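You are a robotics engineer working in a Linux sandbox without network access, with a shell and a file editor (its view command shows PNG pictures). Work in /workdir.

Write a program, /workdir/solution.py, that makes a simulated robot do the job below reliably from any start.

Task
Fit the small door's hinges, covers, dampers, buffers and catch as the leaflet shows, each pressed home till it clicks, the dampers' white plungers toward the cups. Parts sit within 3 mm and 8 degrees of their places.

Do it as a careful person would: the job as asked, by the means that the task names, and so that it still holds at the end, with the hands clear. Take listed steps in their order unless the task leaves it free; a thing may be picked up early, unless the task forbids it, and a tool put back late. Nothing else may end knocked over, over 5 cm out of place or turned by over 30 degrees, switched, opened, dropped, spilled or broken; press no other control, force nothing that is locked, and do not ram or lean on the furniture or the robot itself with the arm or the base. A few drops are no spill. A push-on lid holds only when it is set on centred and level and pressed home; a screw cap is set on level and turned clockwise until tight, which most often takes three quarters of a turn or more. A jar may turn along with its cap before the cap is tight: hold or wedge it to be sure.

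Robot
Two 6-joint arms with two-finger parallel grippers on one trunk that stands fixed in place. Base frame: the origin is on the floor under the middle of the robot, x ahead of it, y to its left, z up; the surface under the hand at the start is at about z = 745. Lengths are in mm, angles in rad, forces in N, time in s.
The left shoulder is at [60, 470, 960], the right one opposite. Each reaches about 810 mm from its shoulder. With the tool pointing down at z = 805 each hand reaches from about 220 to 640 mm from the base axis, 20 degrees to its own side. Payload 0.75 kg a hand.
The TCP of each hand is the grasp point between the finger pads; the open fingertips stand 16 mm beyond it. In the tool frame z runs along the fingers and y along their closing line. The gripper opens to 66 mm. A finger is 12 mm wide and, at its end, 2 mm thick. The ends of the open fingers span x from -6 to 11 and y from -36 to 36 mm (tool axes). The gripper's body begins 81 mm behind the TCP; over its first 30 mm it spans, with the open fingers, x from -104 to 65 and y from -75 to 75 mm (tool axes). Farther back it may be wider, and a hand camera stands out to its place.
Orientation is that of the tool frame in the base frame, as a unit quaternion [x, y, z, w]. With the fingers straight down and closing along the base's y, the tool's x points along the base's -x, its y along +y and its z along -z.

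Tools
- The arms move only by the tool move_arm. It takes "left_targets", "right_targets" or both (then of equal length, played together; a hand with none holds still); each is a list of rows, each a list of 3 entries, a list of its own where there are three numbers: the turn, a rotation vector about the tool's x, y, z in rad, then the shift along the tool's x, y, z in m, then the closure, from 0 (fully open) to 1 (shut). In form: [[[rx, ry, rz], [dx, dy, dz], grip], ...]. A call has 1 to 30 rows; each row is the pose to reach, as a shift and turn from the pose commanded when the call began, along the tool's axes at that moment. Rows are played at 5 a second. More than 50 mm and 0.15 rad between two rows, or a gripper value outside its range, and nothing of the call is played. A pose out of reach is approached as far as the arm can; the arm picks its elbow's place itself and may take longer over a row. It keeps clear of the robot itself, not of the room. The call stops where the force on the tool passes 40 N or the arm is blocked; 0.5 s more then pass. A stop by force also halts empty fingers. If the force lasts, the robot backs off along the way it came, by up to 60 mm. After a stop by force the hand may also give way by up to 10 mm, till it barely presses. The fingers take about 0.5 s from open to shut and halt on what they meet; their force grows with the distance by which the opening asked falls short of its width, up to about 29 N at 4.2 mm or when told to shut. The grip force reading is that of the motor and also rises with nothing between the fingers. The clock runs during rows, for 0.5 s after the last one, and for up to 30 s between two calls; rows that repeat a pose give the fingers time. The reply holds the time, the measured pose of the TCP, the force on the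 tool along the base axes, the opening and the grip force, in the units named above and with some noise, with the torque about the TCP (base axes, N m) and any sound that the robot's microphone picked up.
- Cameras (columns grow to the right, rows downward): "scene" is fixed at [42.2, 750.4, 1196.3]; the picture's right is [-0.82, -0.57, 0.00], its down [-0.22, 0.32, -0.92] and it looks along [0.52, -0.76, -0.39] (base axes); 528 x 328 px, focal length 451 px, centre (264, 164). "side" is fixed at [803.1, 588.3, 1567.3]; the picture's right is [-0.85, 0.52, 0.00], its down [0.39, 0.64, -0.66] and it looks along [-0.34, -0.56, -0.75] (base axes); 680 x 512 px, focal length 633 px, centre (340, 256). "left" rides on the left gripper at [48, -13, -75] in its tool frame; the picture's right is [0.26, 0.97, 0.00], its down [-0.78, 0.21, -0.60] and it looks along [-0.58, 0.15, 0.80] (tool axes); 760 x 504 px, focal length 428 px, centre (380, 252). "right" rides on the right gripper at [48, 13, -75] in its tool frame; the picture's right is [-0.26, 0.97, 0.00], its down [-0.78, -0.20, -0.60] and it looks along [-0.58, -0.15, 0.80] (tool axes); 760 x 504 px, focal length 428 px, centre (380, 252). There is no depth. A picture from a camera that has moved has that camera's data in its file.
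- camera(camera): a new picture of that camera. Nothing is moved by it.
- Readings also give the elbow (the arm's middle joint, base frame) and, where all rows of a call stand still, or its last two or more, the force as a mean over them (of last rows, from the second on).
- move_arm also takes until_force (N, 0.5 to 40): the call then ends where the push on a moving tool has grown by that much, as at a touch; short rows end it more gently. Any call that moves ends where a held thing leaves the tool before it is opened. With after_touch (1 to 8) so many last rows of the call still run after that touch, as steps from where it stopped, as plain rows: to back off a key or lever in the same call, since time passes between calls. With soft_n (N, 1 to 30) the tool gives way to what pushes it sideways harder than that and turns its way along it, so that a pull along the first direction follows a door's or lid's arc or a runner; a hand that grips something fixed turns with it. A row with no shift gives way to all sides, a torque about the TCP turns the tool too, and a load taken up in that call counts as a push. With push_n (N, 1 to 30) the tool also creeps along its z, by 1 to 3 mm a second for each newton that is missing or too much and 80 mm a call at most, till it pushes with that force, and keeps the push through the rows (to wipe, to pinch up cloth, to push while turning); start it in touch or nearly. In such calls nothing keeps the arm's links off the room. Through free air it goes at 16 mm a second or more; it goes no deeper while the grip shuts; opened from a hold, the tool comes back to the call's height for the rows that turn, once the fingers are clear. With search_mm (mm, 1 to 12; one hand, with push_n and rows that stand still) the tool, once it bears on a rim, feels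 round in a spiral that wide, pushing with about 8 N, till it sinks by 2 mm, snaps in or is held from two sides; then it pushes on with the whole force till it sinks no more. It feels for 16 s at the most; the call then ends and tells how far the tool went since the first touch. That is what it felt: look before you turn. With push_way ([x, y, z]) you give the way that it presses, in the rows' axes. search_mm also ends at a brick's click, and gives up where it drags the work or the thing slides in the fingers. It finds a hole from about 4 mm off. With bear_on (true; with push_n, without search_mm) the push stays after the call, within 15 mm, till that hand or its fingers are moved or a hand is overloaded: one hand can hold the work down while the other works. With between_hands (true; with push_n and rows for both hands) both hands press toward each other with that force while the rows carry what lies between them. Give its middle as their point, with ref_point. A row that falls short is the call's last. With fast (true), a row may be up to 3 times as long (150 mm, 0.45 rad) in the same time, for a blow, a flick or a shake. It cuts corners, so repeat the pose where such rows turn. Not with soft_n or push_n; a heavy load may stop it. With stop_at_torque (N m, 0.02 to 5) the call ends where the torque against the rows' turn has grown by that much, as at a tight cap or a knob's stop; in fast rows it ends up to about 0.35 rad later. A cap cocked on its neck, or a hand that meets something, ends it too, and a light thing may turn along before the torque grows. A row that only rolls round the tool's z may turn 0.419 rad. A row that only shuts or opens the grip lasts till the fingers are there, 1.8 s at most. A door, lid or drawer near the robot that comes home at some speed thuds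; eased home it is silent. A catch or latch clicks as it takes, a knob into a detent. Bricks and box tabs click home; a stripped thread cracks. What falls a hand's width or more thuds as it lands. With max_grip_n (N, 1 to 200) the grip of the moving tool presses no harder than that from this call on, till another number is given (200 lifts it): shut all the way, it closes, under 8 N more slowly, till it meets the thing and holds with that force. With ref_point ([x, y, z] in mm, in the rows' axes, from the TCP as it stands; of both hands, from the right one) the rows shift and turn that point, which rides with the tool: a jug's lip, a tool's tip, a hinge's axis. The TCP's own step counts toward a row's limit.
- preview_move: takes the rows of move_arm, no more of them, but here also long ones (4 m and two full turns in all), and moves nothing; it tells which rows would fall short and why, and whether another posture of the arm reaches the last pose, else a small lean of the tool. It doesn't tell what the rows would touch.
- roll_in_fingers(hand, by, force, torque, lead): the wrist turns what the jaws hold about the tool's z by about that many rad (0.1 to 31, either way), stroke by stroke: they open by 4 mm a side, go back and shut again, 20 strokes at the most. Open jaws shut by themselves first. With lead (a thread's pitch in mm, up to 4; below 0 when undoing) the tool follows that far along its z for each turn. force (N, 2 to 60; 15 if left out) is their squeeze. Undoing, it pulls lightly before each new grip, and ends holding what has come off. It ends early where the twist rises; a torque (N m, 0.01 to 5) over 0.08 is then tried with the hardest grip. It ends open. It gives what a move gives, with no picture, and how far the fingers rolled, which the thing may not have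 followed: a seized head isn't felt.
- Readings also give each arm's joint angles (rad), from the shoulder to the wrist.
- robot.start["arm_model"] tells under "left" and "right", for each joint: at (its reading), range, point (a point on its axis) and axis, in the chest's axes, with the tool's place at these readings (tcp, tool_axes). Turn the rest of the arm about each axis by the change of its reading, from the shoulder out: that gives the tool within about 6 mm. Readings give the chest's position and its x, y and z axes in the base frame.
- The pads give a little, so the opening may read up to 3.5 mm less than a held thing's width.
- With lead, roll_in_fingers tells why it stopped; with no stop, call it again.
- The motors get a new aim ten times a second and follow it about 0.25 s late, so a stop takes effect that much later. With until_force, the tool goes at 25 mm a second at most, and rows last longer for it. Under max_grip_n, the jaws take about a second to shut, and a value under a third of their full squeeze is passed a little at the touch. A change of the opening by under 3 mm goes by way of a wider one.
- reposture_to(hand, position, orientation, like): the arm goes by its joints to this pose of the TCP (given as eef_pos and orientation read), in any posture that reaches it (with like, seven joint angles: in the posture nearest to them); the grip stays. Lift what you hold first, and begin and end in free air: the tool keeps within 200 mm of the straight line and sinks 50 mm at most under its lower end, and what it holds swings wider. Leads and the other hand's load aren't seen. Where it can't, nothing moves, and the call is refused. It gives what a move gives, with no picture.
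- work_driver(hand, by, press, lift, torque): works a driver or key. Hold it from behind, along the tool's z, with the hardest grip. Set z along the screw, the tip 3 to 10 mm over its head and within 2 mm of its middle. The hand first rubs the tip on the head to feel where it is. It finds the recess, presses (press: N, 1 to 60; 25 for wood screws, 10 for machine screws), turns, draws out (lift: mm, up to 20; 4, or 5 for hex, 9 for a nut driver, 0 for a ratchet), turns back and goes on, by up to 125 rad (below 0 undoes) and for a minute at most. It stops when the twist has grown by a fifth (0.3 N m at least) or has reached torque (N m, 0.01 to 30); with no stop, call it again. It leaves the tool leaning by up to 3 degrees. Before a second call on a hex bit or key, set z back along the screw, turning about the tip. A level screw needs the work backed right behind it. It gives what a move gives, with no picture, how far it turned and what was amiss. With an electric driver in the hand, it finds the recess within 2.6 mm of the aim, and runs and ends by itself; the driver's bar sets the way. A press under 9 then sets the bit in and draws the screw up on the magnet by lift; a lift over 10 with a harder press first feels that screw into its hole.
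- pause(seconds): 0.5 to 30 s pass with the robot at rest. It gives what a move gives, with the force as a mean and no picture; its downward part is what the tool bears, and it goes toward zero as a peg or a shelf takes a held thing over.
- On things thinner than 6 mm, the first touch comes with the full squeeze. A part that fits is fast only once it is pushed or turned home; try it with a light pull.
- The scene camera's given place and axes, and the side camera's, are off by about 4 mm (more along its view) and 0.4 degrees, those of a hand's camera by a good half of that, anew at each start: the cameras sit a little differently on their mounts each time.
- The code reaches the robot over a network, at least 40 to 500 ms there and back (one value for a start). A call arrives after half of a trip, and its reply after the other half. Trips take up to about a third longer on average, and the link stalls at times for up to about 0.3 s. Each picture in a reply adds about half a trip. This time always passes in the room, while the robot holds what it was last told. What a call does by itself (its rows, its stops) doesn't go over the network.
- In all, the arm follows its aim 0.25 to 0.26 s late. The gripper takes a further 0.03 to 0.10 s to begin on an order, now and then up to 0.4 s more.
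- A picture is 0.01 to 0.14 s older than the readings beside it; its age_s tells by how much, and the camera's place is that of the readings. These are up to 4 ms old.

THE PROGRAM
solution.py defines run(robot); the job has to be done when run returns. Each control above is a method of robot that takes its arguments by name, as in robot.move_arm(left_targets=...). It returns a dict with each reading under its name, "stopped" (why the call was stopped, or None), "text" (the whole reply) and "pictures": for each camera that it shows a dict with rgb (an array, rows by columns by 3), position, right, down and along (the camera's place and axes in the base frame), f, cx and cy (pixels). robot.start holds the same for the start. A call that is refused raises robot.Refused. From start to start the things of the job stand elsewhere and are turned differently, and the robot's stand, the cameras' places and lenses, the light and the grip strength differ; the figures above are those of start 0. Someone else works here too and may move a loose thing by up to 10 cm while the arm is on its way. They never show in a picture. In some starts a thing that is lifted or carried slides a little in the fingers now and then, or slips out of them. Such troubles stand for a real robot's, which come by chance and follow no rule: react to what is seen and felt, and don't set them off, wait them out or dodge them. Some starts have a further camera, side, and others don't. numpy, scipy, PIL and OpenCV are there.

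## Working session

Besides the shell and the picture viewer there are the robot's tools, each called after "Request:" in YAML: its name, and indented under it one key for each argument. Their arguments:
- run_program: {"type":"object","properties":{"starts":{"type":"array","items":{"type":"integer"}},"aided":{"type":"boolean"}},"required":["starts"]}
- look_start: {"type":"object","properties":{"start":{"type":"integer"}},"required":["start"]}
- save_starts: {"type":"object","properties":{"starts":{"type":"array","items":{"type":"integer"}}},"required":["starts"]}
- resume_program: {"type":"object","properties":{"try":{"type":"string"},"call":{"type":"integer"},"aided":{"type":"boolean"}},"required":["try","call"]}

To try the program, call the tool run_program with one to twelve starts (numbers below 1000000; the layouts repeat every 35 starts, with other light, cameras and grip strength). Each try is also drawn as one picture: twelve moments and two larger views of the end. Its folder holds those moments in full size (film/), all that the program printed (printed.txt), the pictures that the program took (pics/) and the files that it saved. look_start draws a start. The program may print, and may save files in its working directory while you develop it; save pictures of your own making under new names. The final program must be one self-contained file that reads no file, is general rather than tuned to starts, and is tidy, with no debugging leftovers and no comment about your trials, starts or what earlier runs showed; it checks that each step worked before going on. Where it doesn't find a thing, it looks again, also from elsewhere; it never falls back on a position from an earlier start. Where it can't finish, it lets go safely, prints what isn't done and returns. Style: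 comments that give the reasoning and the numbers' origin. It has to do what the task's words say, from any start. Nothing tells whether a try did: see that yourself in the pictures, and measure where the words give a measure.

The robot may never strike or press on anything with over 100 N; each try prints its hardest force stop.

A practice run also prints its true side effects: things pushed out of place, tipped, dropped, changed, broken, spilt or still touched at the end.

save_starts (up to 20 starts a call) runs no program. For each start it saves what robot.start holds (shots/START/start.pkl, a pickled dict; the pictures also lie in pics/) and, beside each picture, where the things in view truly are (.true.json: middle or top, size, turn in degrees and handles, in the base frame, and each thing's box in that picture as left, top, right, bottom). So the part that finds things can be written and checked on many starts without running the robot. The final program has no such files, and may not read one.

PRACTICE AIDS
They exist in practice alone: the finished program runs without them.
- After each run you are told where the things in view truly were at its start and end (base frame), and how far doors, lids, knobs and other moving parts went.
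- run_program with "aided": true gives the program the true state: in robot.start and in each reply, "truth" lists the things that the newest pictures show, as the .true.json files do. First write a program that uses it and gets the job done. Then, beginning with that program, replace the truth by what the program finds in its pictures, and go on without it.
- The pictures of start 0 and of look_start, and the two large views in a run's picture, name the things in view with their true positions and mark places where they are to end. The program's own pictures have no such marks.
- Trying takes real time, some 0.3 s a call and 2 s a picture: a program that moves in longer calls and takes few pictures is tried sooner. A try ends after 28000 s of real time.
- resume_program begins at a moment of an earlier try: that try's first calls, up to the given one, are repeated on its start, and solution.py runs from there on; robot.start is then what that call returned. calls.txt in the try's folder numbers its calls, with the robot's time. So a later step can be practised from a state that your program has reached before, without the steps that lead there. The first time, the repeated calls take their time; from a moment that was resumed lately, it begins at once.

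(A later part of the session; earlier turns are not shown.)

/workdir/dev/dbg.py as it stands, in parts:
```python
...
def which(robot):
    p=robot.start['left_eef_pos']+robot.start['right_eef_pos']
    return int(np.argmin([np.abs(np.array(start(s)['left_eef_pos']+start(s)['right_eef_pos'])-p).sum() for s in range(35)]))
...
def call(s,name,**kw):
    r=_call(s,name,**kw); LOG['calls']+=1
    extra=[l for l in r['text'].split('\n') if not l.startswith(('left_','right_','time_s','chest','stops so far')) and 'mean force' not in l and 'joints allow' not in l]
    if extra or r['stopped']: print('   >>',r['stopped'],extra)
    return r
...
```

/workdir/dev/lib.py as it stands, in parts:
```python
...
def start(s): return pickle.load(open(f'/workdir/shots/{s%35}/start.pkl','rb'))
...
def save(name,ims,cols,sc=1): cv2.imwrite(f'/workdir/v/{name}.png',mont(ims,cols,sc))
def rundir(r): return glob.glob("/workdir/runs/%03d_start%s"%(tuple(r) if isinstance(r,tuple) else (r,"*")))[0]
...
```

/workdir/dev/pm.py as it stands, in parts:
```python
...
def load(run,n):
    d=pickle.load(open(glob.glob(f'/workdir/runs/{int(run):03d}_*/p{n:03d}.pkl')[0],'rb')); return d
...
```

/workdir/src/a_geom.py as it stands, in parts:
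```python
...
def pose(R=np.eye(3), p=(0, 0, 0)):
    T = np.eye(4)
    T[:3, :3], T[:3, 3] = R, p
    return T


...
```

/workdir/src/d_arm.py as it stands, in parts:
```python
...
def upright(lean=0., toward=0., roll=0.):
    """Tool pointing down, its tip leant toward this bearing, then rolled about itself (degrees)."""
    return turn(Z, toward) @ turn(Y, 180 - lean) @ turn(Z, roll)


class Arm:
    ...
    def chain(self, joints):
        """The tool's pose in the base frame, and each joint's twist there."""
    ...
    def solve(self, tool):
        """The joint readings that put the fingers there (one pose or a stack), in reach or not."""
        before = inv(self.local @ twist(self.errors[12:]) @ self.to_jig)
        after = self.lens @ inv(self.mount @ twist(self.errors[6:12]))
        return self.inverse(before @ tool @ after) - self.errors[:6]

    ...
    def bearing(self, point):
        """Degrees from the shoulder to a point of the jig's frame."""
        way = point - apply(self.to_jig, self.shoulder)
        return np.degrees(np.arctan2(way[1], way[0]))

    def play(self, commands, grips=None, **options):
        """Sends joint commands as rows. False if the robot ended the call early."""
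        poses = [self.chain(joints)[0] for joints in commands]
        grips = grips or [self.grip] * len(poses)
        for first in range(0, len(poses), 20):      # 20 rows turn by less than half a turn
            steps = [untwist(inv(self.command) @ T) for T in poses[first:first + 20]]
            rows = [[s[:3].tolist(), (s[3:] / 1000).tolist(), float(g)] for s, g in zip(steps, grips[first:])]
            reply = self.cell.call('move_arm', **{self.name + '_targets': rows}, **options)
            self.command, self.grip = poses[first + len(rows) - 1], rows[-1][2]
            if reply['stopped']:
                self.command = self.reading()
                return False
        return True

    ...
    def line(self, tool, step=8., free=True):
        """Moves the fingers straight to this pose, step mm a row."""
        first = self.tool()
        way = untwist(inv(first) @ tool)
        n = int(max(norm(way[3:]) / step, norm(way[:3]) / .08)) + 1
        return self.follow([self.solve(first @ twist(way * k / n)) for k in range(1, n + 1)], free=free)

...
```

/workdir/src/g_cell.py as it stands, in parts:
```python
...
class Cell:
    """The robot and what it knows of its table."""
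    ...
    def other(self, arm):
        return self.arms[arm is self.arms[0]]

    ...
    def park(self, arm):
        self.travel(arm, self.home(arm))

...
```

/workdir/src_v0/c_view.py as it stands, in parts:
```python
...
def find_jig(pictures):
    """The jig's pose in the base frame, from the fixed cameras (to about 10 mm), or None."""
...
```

```bash
cd /workdir && cat dev/lib.py dev/dbg.py dev/exp2.py dev/exp3.py dev/t.py dev/tp.py
```

```text
import glob,sys
_src=''.join(open(f).read() for f in sorted(glob.glob('/workdir/src/[a-y]_*.py')))
import linecache; linecache.cache['SOL']=(len(_src),None,_src.splitlines(True),'SOL')
exec(compile(_src,'SOL','exec'))
np.set_printoptions(precision=2,suppress=True,linewidth=170)
import pickle,json,time,os
sys.path.insert(0,'/workdir'); from mont import mont
def start(s): return pickle.load(open(f'/workdir/shots/{s%35}/start.pkl','rb'))
def truth(s):
    th={}
    for f in glob.glob(f'/workdir/shots/{s%35}/pics/*.true.json'):
        for t in json.load(open(f))['things']: th[(t['name'],tuple(t['centre']))]=t
    return list(th.values())
def door(s):
    c=np.mean([t['centre'] for t in truth(s) if t['name']=='cup cover'],0); return np.array([c[0]-17,c[1],776.])
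def draw(v,items,sc=1,col=(255,0,0),blockers=()):
    im=cv2.resize(v.rgb,None,fx=sc,fy=sc,interpolation=cv2.INTER_CUBIC)
    for shape,T in items:
        for p in (v.samples(shape,T,blockers)[1]+.5)*sc-.5: cv2.circle(im,tuple(int(a) for a in p*16),10 if sc<2 else 14,col,-1,cv2.LINE_AA,4)
    return im[...,::-1].copy()
def save(name,ims,cols,sc=1): cv2.imwrite(f'/workdir/v/{name}.png',mont(ims,cols,sc))
def rundir(r): return glob.glob("/workdir/runs/%03d_start%s"%(tuple(r) if isinstance(r,tuple) else (r,"*")))[0]
def views(r,sel=None):
    V=[]
    for d in pickle.load(open(rundir(r)+'/views.pkl','rb')):
        if sel is not None and not (sel(d) if callable(sel) else d['n'] in sel): continue
        v=View(dict(rgb=cv2.imread(rundir(r)+f"/v{d['n']:03d}.png")[...,::-1].copy(),f=d['f'],cx=380,cy=252,along=Z,right=X,position=Z))
        v.pose,v.doubt,v.d,v.located=d['pose'],d['doubt'],d,d['located']; v.paint(v.free,finger_shape(d['opening']),inv(d['lens']),0,7); V.append(v)
    return V
def overlay(v):
    im=draw(v,[(JIG,inv(v.pose))]); im[v.free==0]//=2; im[v.free==0,1]+=60; cv2.putText(im,f"{v.d['n']} {v.d['label']}",(4,22),0,.8,(0,0,255),2); return im
RUNS=[(8,s) for s in(1,2,3,4,6,9,11,17,20,23,25,28)]+[(7,5)]
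def crop(v,p,r,size=160,items=(),blockers=()):
    Q=apply(inv(v.pose),np.array(p,float)); c=v.pixels(Q); sc=size/2/(r*v.focal/Q[2]); M=np.array([[sc,0,size/2-sc*c[0]],[0,sc,size/2-sc*c[1]]])
    im=cv2.warpAffine(v.rgb[...,::-1],M,(size,size),flags=cv2.INTER_CUBIC)
    for sh,T in items:
        for q in v.samples(sh,T,blockers)[1]: cv2.circle(im,tuple(int(a*16) for a in M@np.r_[q,1]),10,(0,0,255),-1,cv2.LINE_AA,4)
    return im
def closeups(kind):
    for r in RUNS:
        V=views(r,lambda d:d['label'].startswith(kind))
        for i in range(0,len(V),3):
            a=V[i].d['label'].split(); yield r,V[i:i+3],np.array(a[1:4],float),float(a[4]),float(a[5])
from lib import *
KINDS={'press-in hinge':HINGE,'hinge damper':DAMPER,'door buffer':BUFFER,'magnet catch':CATCH,'cup cover':COVER}
def which(robot):
    p=robot.start['left_eef_pos']+robot.start['right_eef_pos']
    return int(np.argmin([np.abs(np.array(start(s)['left_eef_pos']+start(s)['right_eef_pos'])-p).sum() for s in range(35)]))
LOG=dict(n=0,L=[],label='',calls=0,F=[])
def note(s,what,arm,view,matched,share):
    e=untwist(inv(arm.camera(arm.joints)[0])@view.pose); n=LOG['n']; view.n=n
    print('  look',n,LOG['label'],arm.name,int(matched),round(share,2),'res',np.degrees(e[:3]),e[3:])
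    cv2.imwrite(f'v{n:03d}.png',view.rgb[...,::-1])
    LOG['L'].append(dict(n=n,h=arm.name,label=LOG['label'],pose=view.pose,doubt=view.doubt,f=view.focal,opening=arm.opening,lens=arm.lens,joints=arm.joints,located=view.located,matched=matched,share=share,
       tools={a.name:(a.tool(),a.opening,a.hold) for a in s.arms},parts=[(p.kind.name,p.pose) for p in s.parts])); LOG['n']+=1
    pickle.dump(LOG['L'],open('views.pkl','wb'))
Cell.note=note
_call=Cell.call
def call(s,name,**kw):
    r=_call(s,name,**kw); LOG['calls']+=1
    extra=[l for l in r['text'].split('\n') if not l.startswith(('left_','right_','time_s','chest','stops so far')) and 'mean force' not in l and 'joints allow' not in l]
    if extra or r['stopped']: print('   >>',r['stopped'],extra)
    return r
Cell.call=call
_follow=Arm.follow
def follow(a,path,*k,**kw):
    q0=a.joints; r=_follow(a,path,*k,**kw); LOG['F'].append((a.name,LOG['label'],q0,np.array(path),a.joints,a.drag.copy(),kw)); pickle.dump(LOG['F'],open('follow.pkl','wb')); return r
Arm.follow=follow
def label(t): LOG['label']=t; print('==',t,'calls',LOG['calls'],'cpu',round(time.process_time()))
def fmt(T): e=untwist(T); return f'{e[3:]} deg {np.degrees(e[:3]).round(1)}'
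from dbg import *
import traceback
def seats():
    S=[]
    for k,x,z in ((HINGE,0,0),(COVER,9.5,1.5),(DAMPER,-45.5,25.8)): S+=[(k,shift(CUP_X+x,y,z)) for y in (CUP_Y,-CUP_Y)]
    return S+[(BUFFER,shift(73,155,0)),(BUFFER,shift(73,-155,0)),(CATCH,shift(73,0,0))]
def nearest(kind,seat,T):
    if kind.axial: 
        v=np.cross(T[:3,2],Z); return pose(rot(unit(v)*np.radians(angle(T[:3,2],Z)))@T[:3,:3],seat[:3,3])
    return min(likenesses(kind,seat),key=lambda S:norm(rotvec(S[:3,:3].T@T[:3,:3])))
def force(a): return np.array(a.cell.reply.get(a.name+'_mean force',a.cell.reply[a.name+'_force']))
def press(a,tool,point,forces,tag):
    q=a.solve(tool); n0=a.cell.clicks
    for f in forces:
        T,tw=a.chain(q); p=apply(T,apply(inv(tool),point)); J=(tw[3:]+np.cross(tw[:3].T,p).T)
        tau=J.T@np.array([0,0,-f]); cmd=a.bounded(q+tau/a.STIFFNESS+a.drag*np.clip(tau/(a.drag*a.STIFFNESS*.5),-1,1))
        ok=a.play(a.between(a.inverse(a.command),cmd,6)+[cmd]*3)
        print('   press',tag,f,'F',force(a),'tip',apply(a.tool()@inv(tool),point)-point,'rot',np.degrees(rotvec((a.tool()@inv(tool))[:3,:3])),'c-q',(cmd-a.joints)*1000,'open',a.opening)
        if a.cell.clicks>n0 or not ok: break
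    a.play(a.between(a.inverse(a.command),a.joints,10))
    return a.cell.clicks>n0
def do(c,kind,seat):
    rel=c.relief(); best=None
    for part in [p for p in c.parts if p.kind is kind and p.seat is None]:
        for a in c.arms:
            cost=grasp_costs(a,kind,shift(0,0,1)@seat,rel,GRASPS[kind].seating>0)[0]+GRASPS[kind].costs
            cost=cost+grasp_costs(a,kind,part.pose,c.relief(part),np.isfinite(cost))[0]
            if np.isfinite(cost.min()) and (best is None or cost.min()<best[0]): best=cost.min(),part,a
    if best is None: print('NO DIRECT',kind.name); return False
    _,part,a=best; eye=c.other(a); label(f'inspect {kind.name}')
    V=c.inspect(a,part); f=search(kind,V,part.middle,.5*kind.radius+3) if kind is not COVER else Fit(kind,part.pose,V,(2,2,1.4,1,.5))
    print('fit',round(f.share,2),f.matched.round(),'moved',apart(kind,f.pose,part.pose),'gap',jig_distance(apply(f.pose,kind.corners)).min())
    if f.share<.4: print('LOST'); return False
    part.pose=f.pose; G=GRASPS[kind]
    cs,ts=grasp_costs(a,kind,shift(0,0,1)@seat,c.relief(),G.seating>0); cp,tp=grasp_costs(a,kind,part.pose,c.relief(part),np.isfinite(cs)); cost=cs+cp+G.costs; i=cost.argmin()
    if not np.isfinite(cost[i]): print('NO GRASP'); return False
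    tool,w=tp[i],G.widths[i]; print('grasp',i,cs[i],cp[i],G.costs[i],fmt(G.tools[i]),'lean',angle(tool[:3,2],-Z),angle(ts[i][:3,2],-Z))
    label(f'pick {kind.name}'); a.set_grip(w+10); c.travel(a,tool@shift(0,0,-35)); v=c.look(a,part); f2=Fit(kind,part.pose,V+[v],(1.4,1,.5)); print('last look',(f2.matched/f2.total),fmt(inv(part.pose)@f2.pose))
    tool=f2.pose@inv(part.pose)@tool; part.pose=f2.pose
    a.reach(tool@shift(0,0,-22),.8); a.line(tool@shift(0,0,-3),5); ok=a.reach(tool); print('at grasp',ok,fmt(inv(tool)@a.tool()))
    q=a.inverse(a.command); a.play([q]*6,[1-(w+d)/66 for d in (7,4,1,-2,-5,-5)]); a.set_grip(0,2); print('closed',a.opening,w,c.reply[a.name+'_gripper_force'],fmt(inv(tool)@a.tool()))
    a.hold=inv(a.tool())@part.pose; a.load=part; a.line(shift(0,0,15)@a.tool(),4); print('lifted',a.opening)
    if abs(a.opening-w+2)>3.5: print('MISSED'); a.load=None; a.set_grip(40); return False
    label(f'hover {kind.name}'); goal=ts[i]@a.hold; goal=nearest(kind,seat,goal); up=lambda h:shift(0,0,h)@goal@inv(a.hold)
    c.travel(a,up(kind.depth+25)); c.watch(a,part,up(kind.depth+4)); a.reach(up(kind.depth+6),.8)
    for k in range(2):
        part.pose=a.tool()@a.hold; V=[c.look(a,part),c.look(eye,part)]; T=a.tool()@a.hold
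        f=Fit(kind,T,V,(3,2,1.4,1,.7,.5),(T,spread(6,2))); hold=inv(a.tool())@f.pose
        print('in hand',(f.matched/f.total),f.total.round(),'change',fmt(inv(a.hold)@hold),'sd',np.degrees(np.sqrt(f.doubt.diagonal()[:3])),np.sqrt(f.doubt.diagonal()[3:]),'vs goal',fmt(inv(goal)@f.pose),'open',a.opening)
        cv2.imwrite(f'h{V[0].n:03d}.png',np.hstack([crop(v,f.middle,kind.radius*1.2+8,400,[(kind.shape,inv(v.pose)@f.pose)],v.blockers) for v in V]))
        a.hold=hold; goal=nearest(kind,seat,f.pose); ok=a.reach(up(kind.depth+(3 if k==0 else 1.5)),.25); print('reach',ok,fmt(inv(goal)@a.tool()@a.hold))
    label(f'insert {kind.name}')
    for h in (kind.depth*.5,1,-1):
        a.line(up(h),2,free=False); print('  down to',h,fmt(inv(goal)@a.tool()@a.hold),'F',force(a))
    part.pose=a.tool()@a.hold; V=[c.look(a,part),c.look(eye,part)]; T=a.tool()@a.hold; f=Fit(kind,T,V,(2,1.4,1,.7,.5),(T,spread(6,2))); print('seen',(f.matched/f.total),fmt(inv(goal)@f.pose))
    clicked=press(a,a.tool(),goal[:3,3],(3,6,9,12,16,20,25,30),'held') if c.clicks==c.before else True
    q=a.inverse(a.command); a.play([q]*4,[1-(w+d)/66 for d in (-2,2,6,6)]); a.load=None; part.pose=goal; part.seat=goal
    a.line(a.tool()@shift(0,0,-30),6); label(f'check {kind.name}')
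    V=[c.look(a,part),c.look(eye,part)]; f=Fit(kind,goal,V,(3,2,1.4,1,.7,.5),(goal,spread(6,3))); print('RESULT',kind.name,'clicked',clicked,(f.matched/f.total),fmt(inv(goal)@f.pose))
    cv2.imwrite(f'h{V[0].n:03d}.png',np.hstack([crop(v,f.middle,kind.radius*1.2+8,400,[(kind.shape,inv(v.pose)@f.pose)],v.blockers) for v in V]))
    return True
def run(robot):
    sys.stdout=open('log.txt','w',1)
    c=Cell(robot,find_jig(robot.start['pictures'])); s=which(robot); D=door(s); print('layout',s); V=[]; label('survey')
    for a in c.arms:
        c.park(c.other(a))
        for x,y,roll in ((-120,80,30),(-120,200,30),(-60,300,30),(-40,360,0),(-60,400,-30),(-160,240,-30)):
            t=np.array([x,a.side*y,-25.]); T=np.array([a.sighting(upright(lean,a.bearing(t),-a.side*roll),t,360,215) for lean in (-20,-10,0,10,20,30)])
            c.travel(a,T[np.argmax(a.room(a.solve(T))>.03)]); V.append(c.look(a))
    for t in truth(s):
        if t['name'] in KINDS:
            k=KINDS[t['name']]; p=np.array(t['centre'])-D
            if k is COVER: c.parts.append(Part(k,shift(16.4,np.sign(p[1])*245,-8.5))); continue
            W=sorted([v for v in V if v.usable(v.project(p))],key=lambda v:norm(v.pose[:3,3]-p))[:4]; f=search(k,W,p,.5*k.radius+3)
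            print(k.name,p,t['tilt'],len(W),f and (round(f.share,2),(f.middle-p).round(1),round(angle(f.pose[:3,2],Z))))
            c.parts.append(Part(k,f.pose if f else shift(p-k.middle)))
    done={}
    for kind,seat in seats():
        if kind in(COVER,DAMPER) and not done.get((HINGE,seat[1,3])): continue
        c.before=c.clicks
        try: done[kind,seat[1,3]]=do(c,kind,seat)
        except Exception:
            traceback.print_exc(file=sys.stdout); break
    for a in c.arms: c.park(a)
    label('end')
from dbg import *
from scipy.spatial.transform import Rotation
def run(robot):
    sys.stdout=open('log.txt','w',1)
    c=Cell(robot,find_jig(robot.start['pictures'])); R=[]; rng=np.random.default_rng(which(robot))
    for a in c.arms:
        c.park(c.other(a)); T=a.reading(); T[2,3]+=5
        r=c.call('reposture_to',hand=a.name,position=T[:3,3].tolist(),orientation=Rotation.from_matrix(T[:3,:3]).as_quat().tolist()); print(r['text'][-300:]); a.command=T; print('after',(a.joints-a.inverse(T))*1000)
        for k,(p,lean) in enumerate((((-90,110,70),10),((50,130,60),45),((-150,350,70),0))):
            p=np.array(p)*[1,a.side,1.]; q=a.solve(pose(upright(lean,a.bearing(p),0),p)); a.play(a.between(a.inverse(a.command),q,40)); a.play([q]*3); print(q,(a.joints-q)*1000)
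            for i in range(36):
                q0=a.joints; s=rng.choice([-1,0,1],6,p=[.3,.4,.3]); want=s*rng.uniform(3,9,6); n=(1,2,6)[i%3]
                lead=q0+want/1000+s*a.DRAG*1.1; a.play([lead]*n+[q0+want/1000]); R.append((a.name,k,n,q0,want,(lead-q0)*1000,(a.joints-q0)*1000,c.reply['time_s']))
            pickle.dump(R,open('R.pkl','wb'))
import pickle,numpy as np,glob
np.set_printoptions(precision=1,suppress=True,linewidth=200,formatter={'float':lambda x:'%5.1f'%x})
for f in glob.glob('../runs/012*/R.pkl'):
    R=pickle.load(open(f,'rb')); print(f)
    for h in('left','right'):
        for k in range(3):
            S=[r for r in R if r[0]==h and r[1]==k and r[2]>1]; W=np.array([r[4] for r in S]); L=np.array([r[5] for r in S]); M=np.array([r[6] for r in S]); out=[]
            for j in range(6):
                s=np.sign(W[:,j]); p,m=(L-M)[s>0,j],(L-M)[s<0,j]
                out.append('g%5.1f d%4.1f sd%3.1f fz%3.1f'%((p.mean()+m.mean())/2,(p.mean()-m.mean())/2,np.r_[p-p.mean(),m-m.mean()].std(),np.sqrt((M[s==0,j]**2).mean())))
            print(h[0],k,' |'.join(out))
from lib import *
class R: pass
class C:
    def __init__(s,n):
        s.robot=R(); s.robot.start=s.reply=start(n); s.jig=shift(door(n)); s.arms={h:Arm(s,h,s.jig) for h in HANDS}
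def seats():
    S={k:[] for k in GRASPS}
    for y in (CUP_Y,-CUP_Y):
        S[HINGE].append(shift(CUP_X,y,0)); S[COVER].append(shift(CUP_X+9.5,y,3.2)); S[DAMPER].append(shift(CUP_X-45.5,y,25.8)); S[BUFFER].append(shift(73,np.sign(y)*155,0))
    S[CATCH].append(shift(73,0,0)); return S
if __name__=='__main__':
  seen=set()
  for n in range(35):
    D=door(n)
    if tuple(D) in seen: continue
    seen.add(tuple(D))
    c=C(n); lf=find_leaflet(c.reply['pictures'],c.jig); placed=[]; out=[]; t=time.time()
    for k,SS in seats().items():
        for S in SS:
            rel=Relief(lf,placed); best=[]
            for a in c.arms.values():
                cost,tools=grasp_costs(a,k,shift(0,0,1)@S,rel,GRASPS[k].seating>0); cost=cost+GRASPS[k].costs; ok=np.isfinite(cost)
                le=np.degrees(np.arccos(-tools[ok,2,2].clip(-1,1)))
                best.append('%s%.1f[%d-%d]'%(a.name[0],cost.min(),le.min()+.5,le.max()+.5) if ok.any() else '')
            out.append(k.name[:2]+':'+' '.join(best)); placed.append(Part(k,S))
    print(n,D[:2],' | '.join(out),round(time.time()-t,1))
```

View /workdir/start0/pics/000_side.png

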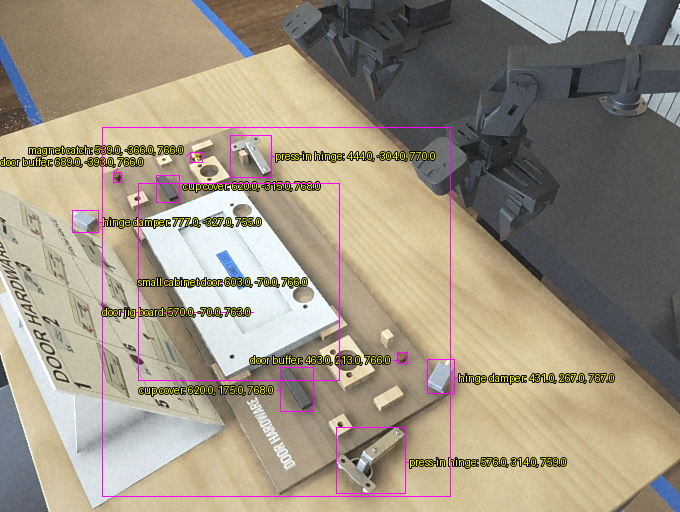

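```bash
cd /workdir/dev && cat > t.py <<'E'
import pickle,numpy as np,glob
np.set_printoptions(precision=1,suppress=True,linewidth=200,formatter={'float':lambda x:'%5.1f'%x})
for f in glob.glob('../runs/012*/R.pkl'):
    R=pickle.load(open(f,'rb')); print(f,len(R))
    if len(R)<200: continue
    for n in (1,2,6):
        S=[r for r in R if r[2]==n]; W=np.array([r[4] for r in S]); L=np.array([r[5] for r in S]); M=np.array([r[6] for r in S]); out=[]
        for j in range(6):
            s=np.sign(W[:,j]); p,m=(L-M)[s>0,j],(L-M)[s<0,j]
            out.append('g%5.1f d%4.1f sd%3.1f fz%3.1f'%((p.mean()+m.mean())/2,(p.mean()-m.mean())/2,np.r_[p-p.mean(),m-m.mean()].std(),np.sqrt((M[s==0,j]**2).mean())))
        print(n,' |'.join(out))
    for r in R[:24]: print(r[2],r[4],r[5],r[6],r[7])
E
python t.py; ls ../runs/010_start7 ../runs/011_start7; head -c 2500 ../runs/011_start7/log.txt
```

```text
../runs/012_start7/R.pkl 216
1 g -0.0 d 5.5 sd2.9 fz1.0 |g -3.8 d22.0 sd5.4 fz3.6 |g -1.4 d11.6 sd4.8 fz4.3 |g  1.9 d 2.0 sd5.5 fz9.5 |g  0.1 d 3.5 sd4.7 fz4.7 |g -2.8 d 2.8 sd9.0 fz9.7
2 g -0.1 d 5.6 sd3.3 fz1.2 |g -4.8 d21.6 sd7.3 fz3.7 |g  0.1 d10.8 sd4.6 fz3.2 |g  1.0 d 4.9 sd9.5 fz8.4 |g -0.9 d 3.7 sd4.5 fz3.5 |g -0.5 d 6.8 sd10.8 fz7.1
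6 g -0.9 d 4.8 sd3.3 fz1.5 |g -3.9 d21.7 sd8.9 fz3.4 |g -0.7 d 9.9 sd5.0 fz3.7 |g  2.9 d 2.9 sd7.5 fz10.3 |g -0.6 d 3.9 sd4.0 fz5.5 |g -1.0 d 0.7 sd10.1 fz8.8
1 [  0.0   7.9   7.8  -5.8   0.0   4.7] [  0.0  28.5  17.7  -7.8   0.0   6.3] [  1.0  11.2  30.5  -5.5  -7.1   3.3] 11.8
2 [ -6.7   0.0   0.0   0.0   6.7   3.3] [ -9.3   0.0   0.0   0.0   9.5   4.9] [ -9.3   0.8   7.7   3.1   7.8  -2.7] 13.0
6 [ -6.0   0.0   0.0   4.2   0.0   0.0] [ -8.5   0.0   0.0   6.1   0.0   0.0] [ -6.0   0.9  11.4   3.3  -2.5   2.8] 15.1
1 [  0.0  -8.1   6.8  -7.5  -3.5   6.2] [  0.0 -28.7  16.7  -9.4  -6.4   7.9] [  0.8  -0.5   8.9  -7.7  -2.6   4.2] 16.2
2 [  0.0   3.9   0.0   0.0  -8.9   0.0] [  0.0  24.5   0.0   0.0 -11.7   0.0] [  0.1  30.0  -2.7   0.7  -1.3  -0.9] 17.6
6 [  0.0   0.0   0.0  -4.3   0.0  -4.8] [  0.0   0.0   0.0  -6.3   0.0  -6.5] [  0.7   7.8   4.8  -4.9  -1.3  -6.1] 19.7
1 [  6.4   0.0  -4.2   8.6   6.3   4.1] [  8.9   0.0 -14.1  10.5   9.2   5.7] [  6.7   6.4  -1.2   5.7   3.1   3.8] 20.8
2 [  3.2   0.0   0.0   0.0   0.0  -7.5] [  5.8   0.0   0.0   0.0   0.0  -9.2] [  3.5   8.2   0.2   0.0   2.5  -3.8] 22.0
6 [ -5.6   0.0  -8.2  -5.1   6.5   0.0] [ -8.1   0.0 -18.1  -7.0   9.4   0.0] [ -4.5   3.0   2.0  -2.5   0.7  -0.8] 24.1
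1 [  0.0   0.0   7.9   3.8  -5.5   7.9] [  0.0   0.0  17.8   5.8  -8.4   9.5] [ -0.8  -0.3   7.6   3.6  -4.1   6.1] 25.1
2 [ -4.2   0.0   4.1   0.0   8.7  -6.4] [ -6.7   0.0  14.0   0.0  11.5  -8.1] [ -3.1  -4.2   9.6   6.0   3.1   4.6] 26.4
6 [  0.0  -8.4   7.5   0.0   5.6   0.0] [  0.0 -28.9  17.4   0.0   8.4   0.0] [ -0.7  -0.8  11.7   0.8   8.8   0.7] 28.5
1 [  0.0   7.8  -7.1   0.0   0.0   8.8] [  0.0  28.4 -17.0   0.0   0.0  10.5] [  0.1  13.3  -0.9  -0.5  -0.1  11.6] 29.5
2 [  0.0   0.0  -6.6  -5.9  -6.6   7.0] [  0.0   0.0 -16.5  -7.9  -9.4   8.6] [  1.4   1.1  -2.3  -4.3  -0.2  -0.8] 30.8
6 [  0.0   5.5   0.0   0.0   0.0  -3.7] [  0.0  26.0   0.0   0.0   0.0  -5.3] [  1.8  -0.0   1.1  -5.1  -0.7  -0.1] 32.9
1 [  3.2   3.1   4.5   0.0   4.1  -6.4] [  5.7  23.7  14.4   0.0   7.0  -8.1] [  0.1  -0.2   0.4   0.0  -0.2   0.1] 34.0
2 [ -8.6   0.0  -7.9   0.0  -6.7   0.0] [-11.2   0.0 -17.8   0.0  -9.5   0.0] [ -4.4   2.1  -3.9   0.4  -4.4   1.6] 35.3
6 [  0.0  -4.9   3.7   6.8   7.8  -4.9] [  0.0 -25.5  13.6   8.7  10.6  -6.5] [ -0.3  -2.0   4.3   3.7   5.7  -6.6] 37.3
1 [  6.4   6.8  -6.7   3.6   7.0  -6.8] [  9.0  27.4 -16.6   5.6   9.8  -8.4] [ -0.0   4.6  -9.4   0.3  13.9  -8.7] 38.4
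2 [  4.0   3.2   0.0   4.3   6.4   8.7] [  6.5  23.7   0.0   6.3   9.2  10.3] [  1.3   1.5  -2.2  -2.9   1.7   5.4] 39.6
6 [  0.0  -7.0   0.0   0.0  -5.2   0.0] [  0.0 -27.5   0.0   0.0  -8.1   0.0] [  2.0   1.1  -2.1  -2.3  -4.5  10.2] 41.7
1 [ -6.5  -4.8   0.0   0.0  -3.8   3.8] [ -9.0 -25.4   0.0   0.0  -6.6   5.4] [ -0.0   0.2  -0.8  -0.0   0.5   1.8] 42.8
2 [ -6.7  -4.1   5.6  -8.3   0.0   7.3] [ -9.2 -24.7  15.5 -10.3   0.0   8.9] [ -0.2  -0.3   0.6   0.1  -0.4   4.2] 44.1
6 [ -3.4   6.1   7.5   4.1   0.0   0.0] [ -5.9  26.7  17.4   6.1   0.0   0.0] [ -0.4  -1.7   3.7   0.9  -3.9   0.8] 46.1
../runs/012_start29/R.pkl 36
../runs/012_start1/R.pkl 36
../runs/010_start7:
R.pkl
calls.txt
film
film.png
follow.pkl
log.txt
pics
printed.txt
solution.py
v000.png
v001.png
views.pkl

../runs/011_start7:
R.pkl
calls.txt
film
film.png
follow.pkl
log.txt
pics
printed.txt
solution.py
v000.png
v001.png
views.pkl
  look 0  left 381 0.92 res [  0.00  -0.00  -0.00] [  0.01   0.01   0.01]
  look 1  right 405 0.94 res [  0.00  -0.00   0.00] [  0.00   0.00   0.00]
zero 1 row
[[  0.13   0.38   0.68   0.85   0.90   0.93   1.05   1.09   1.43   1.47   1.65   1.49   1.67   1.71]
 [ -0.06  -0.13  -0.33  -0.33  -0.32  -0.18  -0.24  -0.24  -0.37  -0.37  -0.36  -0.51  -0.50  -0.50]
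 [  0.28   0.43   0.78   0.95   1.15   1.34   1.52   1.72   1.95   2.15   2.32   2.25   2.42   2.61]
 [ -0.78  -0.78  -0.58  -0.58   0.47   0.47   0.47   0.47   0.47  -0.31  -2.14  -2.14  -2.14  -2.14]
 [  1.83   1.83   1.76   1.76   4.37   4.37   4.37   4.37   4.37   6.21   5.43   5.43   5.43   5.43]
 [  0.07   0.07   1.90   1.90   1.77   1.77   1.77   1.77   1.77   1.83   2.03   2.03   2.03   2.03]]
zero 10 rows
[[  0.41   0.58   0.92   1.07   0.83   0.98   1.09   1.13]
 [  0.15   0.09  -0.04   0.04   0.32   0.39   0.33   0.33]
 [  0.63   1.10   1.34   1.72   1.97   2.35   2.53   2.73]
 [  1.06   1.06   0.28   0.09   0.61   0.61   0.61   0.61]
 [  2.61   2.61   4.44   4.51   2.55   2.55   2.55   2.55]
 [ -0.12  -0.12  -0.06  -1.89  -4.57  -4.57  -4.57  -4.57]]
y .3
[[ -0.02   0.25   0.38   0.59   0.69   0.80   0.95   1.46   1.62   1.71   1.73   1.74   2.02   2.15   2.15   2.17   2.17   2.08   2.00   2.00]
 [ -0.35  -0.41  -0.76  -0.97  -1.04  -1.10  -1.10  -1.29  -1.29  -1.22  -1.21  -0.65  -0.57   0.85   0.85   0.99   0.99   1.06   1.13   1.13]
 [  0.21   0.47   0.75   0.71   0.80   0.98   1.05   1.77   1.84   1.92   2.02   2.11   2.46   2.51   2.51   2.61   2.61   2.53   2.54   2.54]
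 [ -0.38  -0.38  -0.38  -0.38  -0.38  -0.38   0.67   0.67   0.67   0.67  -0.11  -0.36  -0.36  -0.36  -0.36  -0.36  -0.36  -0.36  -0.36  -0.36]
 [  0.13   0.13   0.13   0.13   0.13   0.13   2.74   2.74   2.74   2.74   4.57   4.45   4.45   4.45   4.45   4.45   4.45   4.45   4.45   4.45]
 [ -3.66  -3.66  -3.66  -3.66  -3.66  -3.66  -3.78  -3.78  -3.78  -3.78  -3.72  -6.33  -6.33  -6.33  -6.33  -6.33  -6.33  -6.33  -6.33  -6.33]]
y 1
[[ -0.00  -0.09  -0.50  -0.33  -0.51  -0.43  -0.41  -0.32  -0.49  -0.51  -0.80  -0.63  -0.38  -0.27]
 [  0.85   1.69   3.10   4.45   5.37   5.86   7.27   7.35   9.89  11.03  12.15  13.15  13.23  14.22]
 [  0.09  -0.21   0.05  -0.01   0.32   0.40  -0.04   0.05   0.25   0.33   0.47   0.73   0.88   0.85]
 [ -1.58  -1.58  -1.58  -2.37  -2.37  -2.37  -2.37  -2.37  -2.37  -2.37  -2.37  -2.37  -2.37  -2.37]
 [ -0.66  -0.66  -0.66   1.16   1.16   1.16   1.16   1.16   1.16   1.16   1.16   1.16   1.16 
```

```bash
cd /workdir/dev && cat > exp3.py <<'E'
from dbg import *
from scipy.spatial.transform import Rotation
def run(robot):
    sys.stdout=open('log.txt','w',1)
    c=Cell(robot,find_jig(robot.start['pictures'])); R=[]; rng=np.random.default_rng(which(robot))
    a=c.arms[0]; c.park(c.other(a))
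    p=np.array([-90,110,130.]); q=a.solve(pose(upright(10,a.bearing(p),0),p)); T=a.chain(q)[0]
    r=c.call('reposture_to',hand=a.name,position=T[:3,3].tolist(),orientation=Rotation.from_matrix(T[:3,:3]).as_quat().tolist()); a.command=T
    def rec(tag,cmd):
        r=c.reply; R.append(dict(tag=tag,cmd=cmd,q=a.joints,ja=np.array(r['left_joint angles']),p=np.array(r['left_eef_pos']),F=np.array(r['left_force']),mF=r.get('left_mean force'),M=np.array(r['left_wrist_torque']),t=r['time_s'],J=a.chain(a.joints)[1],q0=q))
    rec('start',q)
    for i in range(10): c.call('pause',seconds=.5); rec('pause',q)
    for i in range(10): a.play([q]*2); rec('zero',q)
    for i in range(30):
        d=rng.uniform(-1,1,6)*[1,4,2,1,1,1]/1000; a.play([q+d]*3); rec('small',q+d)
    for j,amp,st in ((0,16,2),(1,60,5),(2,36,3),(4,16,2)):
        for v in np.r_[0:amp:st,amp:-amp:-st,-amp:1:st]:
            d=np.eye(6)[j]*v/1000; a.play([q+d]); rec(f'j{j}',q+d)
    pickle.dump(R,open('R.pkl','wb'))
E
echo ok
```

```text
ok
```

Request:
run_program:
  starts: [7,29]

```text
start 7: the program ran to its end; ended at 213 s after 216 calls; force stops 0; side effects: none; picture: runs/013_start7/film.png
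truly, at the start (base frame, mm): press-in hinge middle [363.0, -96.0, 759.0], turned 2.0 degrees; press-in hinge middle [378.0, -253.0, 767.0], turned -39.0 degrees; cup cover middle [570.0, 225.0, 768.0], turned -90.0 degrees; cup cover middle [570.0, -265.0, 768.0], turned -90.0 degrees; hinge damper middle [384.0, 35.0, 767.0], turned 84.0 degrees; hinge damper middle [440.0, -431.0, 755.0], turned 141.0 degrees; door buffer middle [514.0, 359.0, 754.0], turned 150.0 degrees; door buffer middle [527.0, -444.0, 754.0], turned 65.0 degrees; magnet catch middle [562.0, -359.0, 766.0], turned 14.0 degrees; door jig board middle [520.0, -20.0, 763.0], turned -90.0 degrees; small cabinet door middle [553.0, -20.0, 766.0], turned -90.0 degrees
truly, at the end (base frame, mm): press-in hinge middle [363.0, -96.0, 759.0], turned 2.0 degrees; press-in hinge middle [378.0, -253.0, 767.0], turned -39.0 degrees; cup cover middle [570.0, 225.0, 768.0], turned -90.0 degrees; cup cover middle [570.0, -265.0, 768.0], turned -90.0 degrees; hinge damper middle [384.0, 35.0, 767.0], turned 84.0 degrees; hinge damper middle [440.0, -431.0, 755.0], turned 141.0 degrees; door buffer middle [514.0, 359.0, 754.0], turned 150.0 degrees; door buffer middle [527.0, -444.0, 754.0], turned 65.0 degrees; magnet catch middle [562.0, -359.0, 766.0], turned 14.0 degrees; door jig board middle [520.0, -20.0, 763.0], turned -90.0 degrees; small cabinet door middle [553.0, -20.0, 766.0], turned -90.0 degrees; door leaflet middle [794.0, 18.0, 878.0], turned -87.0 degrees

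start 29: the program ran to its end; ended at 191 s after 216 calls; force stops 0; side effects: none; picture: runs/013_start29/film.png
truly, at the start (base frame, mm): press-in hinge middle [539.0, 340.0, 759.0], turned 80.0 degrees; press-in hinge middle [387.0, -217.0, 762.0], turned 129.0 degrees; cup cover middle [570.0, 175.0, 768.0], turned -90.0 degrees; cup cover middle [570.0, -315.0, 768.0], turned -90.0 degrees; hinge damper middle [425.0, 290.0, 767.0], turned 42.0 degrees; hinge damper middle [367.0, -460.0, 755.0], turned -14.0 degrees; door buffer middle [586.0, 243.0, 766.0], turned 59.0 degrees; door buffer middle [651.0, -294.0, 766.0], turned -33.0 degrees; magnet catch middle [629.0, -416.0, 766.0], turned 8.0 degrees; door jig board middle [520.0, -70.0, 763.0], turned -90.0 degrees; small cabinet door middle [553.0, -70.0, 766.0], turned -90.0 degrees
truly, at the end (base frame, mm): press-in hinge middle [539.0, 340.0, 759.0], turned 80.0 degrees; press-in hinge middle [387.0, -217.0, 762.0], turned 129.0 degrees; cup cover middle [570.0, 175.0, 768.0], turned -90.0 degrees; cup cover middle [570.0, -315.0, 768.0], turned -90.0 degrees; hinge damper middle [425.0, 290.0, 767.0], turned 42.0 degrees; hinge damper middle [367.0, -460.0, 755.0], turned -14.0 degrees; door buffer middle [586.0, 243.0, 766.0], turned 59.0 degrees; door buffer middle [651.0, -294.0, 766.0], turned -33.0 degrees; magnet catch middle [629.0, -416.0, 766.0], turned 8.0 degrees; door jig board middle [520.0, -70.0, 763.0], turned -90.0 degrees; small cabinet door middle [553.0, -70.0, 766.0], turned -90.0 degrees; door leaflet middle [796.0, -137.0, 878.0], turned -89.0 degrees
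```

```bash
cd /workdir/dev && cat > t.py <<'E'
from lib import *
from PIL import Image,ImageDraw
def plot(series,W=560,H=230):
    im=np.full((H,W,3),255,'u1'); allv=np.concatenate([np.ravel(s) for s in series]); lo,hi=allv.min(),allv.max()
    for s,col in zip(series,[(0,0,0),(0,0,255),(255,0,0),(0,150,0)]):
        pts=np.c_[np.linspace(30,W-5,len(s)),H-5-(np.array(s)-lo)/(hi-lo+1e-9)*(H-10)].astype(int); cv2.polylines(im,[pts],False,col,1,cv2.LINE_AA)
    y0=int(H-5-(0-lo)/(hi-lo)*(H-10)); cv2.line(im,(30,y0),(W,y0),(200,200,200)); cv2.putText(im,'%.0f'%hi,(0,12),0,.4,0); cv2.putText(im,'%.0f'%lo,(0,H-3),0,.4,0); return im
ims=[]
for j in (0,1,2,4):
  for s in (7,29):
    R=pickle.load(open(rundir((13,s))+'/R.pkl','rb')); q0=R[0]['q0']
    C=np.array([r['cmd']-q0 for r in R])*1000; Q=np.array([r['q']-q0 for r in R])*1000
    tau=np.array([r['J'][3:].T@r['F']+r['J'][:3].T@(r['M']*1000+np.cross(r['p'],r['F'])) for r in R])/1000
    K=[300,170,400,130,130,60][j]
    ims.append(plot([C[:,j],Q[:,j],-tau[:,j]/K*1000]))
save('a',ims,2)
E
python t.py
```

```text
(no output)
```

View /workdir/v/a.png

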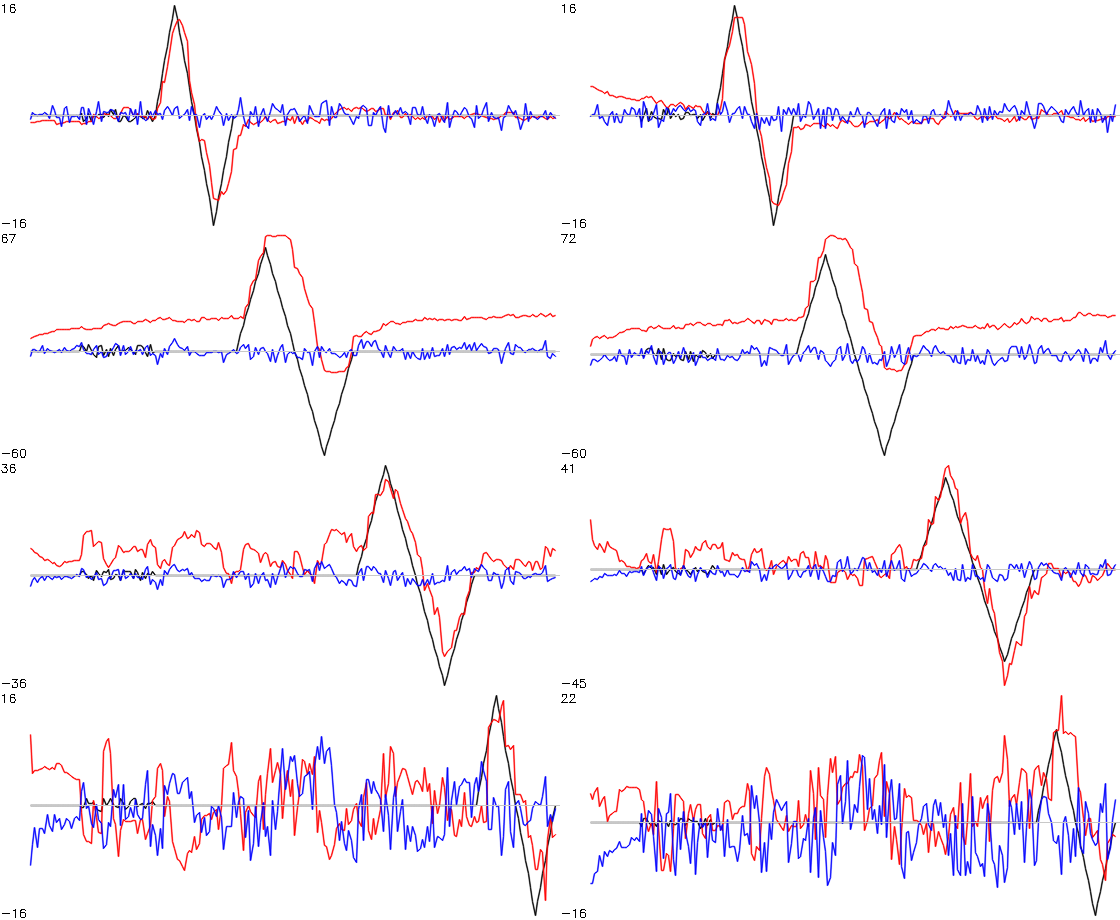

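```bash
cd /workdir/dev && cat > exp3.py <<'E'
from dbg import *
from scipy.spatial.transform import Rotation
def run(robot):
    sys.stdout=open('log.txt','w',1)
    c=Cell(robot,find_jig(robot.start['pictures'])); R=[]; rng=np.random.default_rng(which(robot))
    a=c.arms[0]; c.park(c.other(a))
    p=np.array([-90,110,130.]); q=a.solve(pose(upright(10,a.bearing(p),0),p)); T=a.chain(q)[0]
    def rep(q):
        T=a.chain(q)[0]; c.call('reposture_to',hand=a.name,position=T[:3,3].tolist(),orientation=Rotation.from_matrix(T[:3,:3]).as_quat().tolist(),like=c.reply['left_joint angles']); a.command=T
    rep(q)
    def rec(tag,cmd):
        r=c.reply; R.append(dict(tag=tag,cmd=cmd,q=a.joints,ja=np.array(r['left_joint angles']),p=np.array(r['left_eef_pos']),F=np.array(r['left_force']),mF=r.get('left_mean force'),M=np.array(r['left_wrist_torque']),t=r['time_s'],J=a.chain(a.joints)[1],q0=q))
    rec('start',q); D=lambda:rng.uniform(-1,1,6)*[1,4,2,1,1,1]/1000
    for i in range(5): c.call('pause',seconds=2); rec('pause',q)
    for i in range(12):
        d=D(); a.play([q+d]*2); rec('small',q+d); c.call('move_arm',left_targets=[[[0,0,0],[0,0,0],0]]*2); rec('zero',q+d)
    for i in range(20): d=D(); rep(q+d); rec('rep',q+d)
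    rep(q)
    for i in range(20): c.call('move_arm',left_targets=[[[0,0,0],[1e-6,0,0],0]]*2); rec('tiny',q)
    for i in range(20): c.call('move_arm',left_targets=[[[0,0,0],[(-1)**i*2e-4,0,0],0]]*2); rec('x.2',q)
    for i in range(20): c.call('move_arm',left_targets=[[[0,0,0],[(-1)**i*1e-3,0,0],0]]*2); rec('x1',q)
    for i in range(20): c.call('move_arm',left_targets=[[[0,0,(-1)**i*3e-3],[0,0,0],0]]*2); rec('roll',q)
    for i in range(20): c.call('move_arm',left_targets=[[[0,0,0],[(-1)**i*1e-3,0,0],0]]*2,until_force=20); rec('x1uf',q)
    pickle.dump(R,open('R.pkl','wb'))
E
cat > t.py <<'E'
from lib import *
for s in (7,29):
    R=pickle.load(open(rundir((int(sys.argv[1]),s))+'/R.pkl','rb')); q0=R[0]['q0']
    tags=list(dict.fromkeys(r['tag'] for r in R))
    for t in tags[1:]:
        I=[i for i,r in enumerate(R) if r['tag']==t]
        dq=np.array([R[i]['q']-R[i-1]['q'] for i in I])*1000; dp=np.array([R[i]['p']-R[i-1]['p'] for i in I]); e=np.array([R[i]['q']-R[i]['cmd'] for i in I])*1000
        print('%6s'%t,'step rms',np.sqrt((dq**2).mean(0)).round(1),np.sqrt((dp**2).mean(0)),'err',e.mean(0).round(1),e.std(0).round(1),'dt %.1f'%np.mean([R[i]['t']-R[i-1]['t'] for i in I]))
E
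```

```text
(no output)
```

Request:
run_program:
  starts: [7,29]

```text
start 7: the program ran to its end; ended at 174 s after 152 calls; force stops 0; side effects: none; picture: runs/014_start7/film.png
truly, at the start (base frame, mm): press-in hinge middle [363.0, -96.0, 759.0], turned 2.0 degrees; press-in hinge middle [378.0, -253.0, 767.0], turned -39.0 degrees; cup cover middle [570.0, 225.0, 768.0], turned -90.0 degrees; cup cover middle [570.0, -265.0, 768.0], turned -90.0 degrees; hinge damper middle [384.0, 35.0, 767.0], turned 84.0 degrees; hinge damper middle [440.0, -431.0, 755.0], turned 141.0 degrees; door buffer middle [514.0, 359.0, 754.0], turned 150.0 degrees; door buffer middle [527.0, -444.0, 754.0], turned 65.0 degrees; magnet catch middle [562.0, -359.0, 766.0], turned 14.0 degrees; door jig board middle [520.0, -20.0, 763.0], turned -90.0 degrees; small cabinet door middle [553.0, -20.0, 766.0], turned -90.0 degrees
truly, at the end (base frame, mm): press-in hinge middle [363.0, -96.0, 759.0], turned 2.0 degrees; press-in hinge middle [378.0, -253.0, 767.0], turned -39.0 degrees; cup cover middle [570.0, 225.0, 768.0], turned -90.0 degrees; cup cover middle [570.0, -265.0, 768.0], turned -90.0 degrees; hinge damper middle [384.0, 35.0, 767.0], turned 84.0 degrees; hinge damper middle [440.0, -431.0, 755.0], turned 141.0 degrees; door buffer middle [514.0, 359.0, 754.0], turned 150.0 degrees; door buffer middle [527.0, -444.0, 754.0], turned 65.0 degrees; magnet catch middle [562.0, -359.0, 766.0], turned 14.0 degrees; door jig board middle [520.0, -20.0, 763.0], turned -90.0 degrees; small cabinet door middle [553.0, -20.0, 766.0], turned -90.0 degrees; door leaflet middle [794.0, 18.0, 878.0], turned -87.0 degrees

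start 29: the program ran to its end; ended at 158 s after 152 calls; force stops 0; side effects: none; picture: runs/014_start29/film.png
truly, at the start (base frame, mm): press-in hinge middle [539.0, 340.0, 759.0], turned 80.0 degrees; press-in hinge middle [387.0, -217.0, 762.0], turned 129.0 degrees; cup cover middle [570.0, 175.0, 768.0], turned -90.0 degrees; cup cover middle [570.0, -315.0, 768.0], turned -90.0 degrees; hinge damper middle [425.0, 290.0, 767.0], turned 42.0 degrees; hinge damper middle [367.0, -460.0, 755.0], turned -14.0 degrees; door buffer middle [586.0, 243.0, 766.0], turned 59.0 degrees; door buffer middle [651.0, -294.0, 766.0], turned -33.0 degrees; magnet catch middle [629.0, -416.0, 766.0], turned 8.0 degrees; door jig board middle [520.0, -70.0, 763.0], turned -90.0 degrees; small cabinet door middle [553.0, -70.0, 766.0], turned -90.0 degrees
truly, at the end (base frame, mm): press-in hinge middle [539.0, 340.0, 759.0], turned 80.0 degrees; press-in hinge middle [387.0, -217.0, 762.0], turned 129.0 degrees; cup cover middle [570.0, 175.0, 768.0], turned -90.0 degrees; cup cover middle [570.0, -315.0, 768.0], turned -90.0 degrees; hinge damper middle [425.0, 290.0, 767.0], turned 42.0 degrees; hinge damper middle [367.0, -460.0, 755.0], turned -14.0 degrees; door buffer middle [586.0, 243.0, 766.0], turned 59.0 degrees; door buffer middle [651.0, -294.0, 766.0], turned -33.0 degrees; magnet catch middle [629.0, -416.0, 766.0], turned 8.0 degrees; door jig board middle [520.0, -70.0, 763.0], turned -90.0 degrees; small cabinet door middle [553.0, -70.0, 766.0], turned -90.0 degrees; door leaflet middle [796.0, -137.0, 878.0], turned -89.0 degrees
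```

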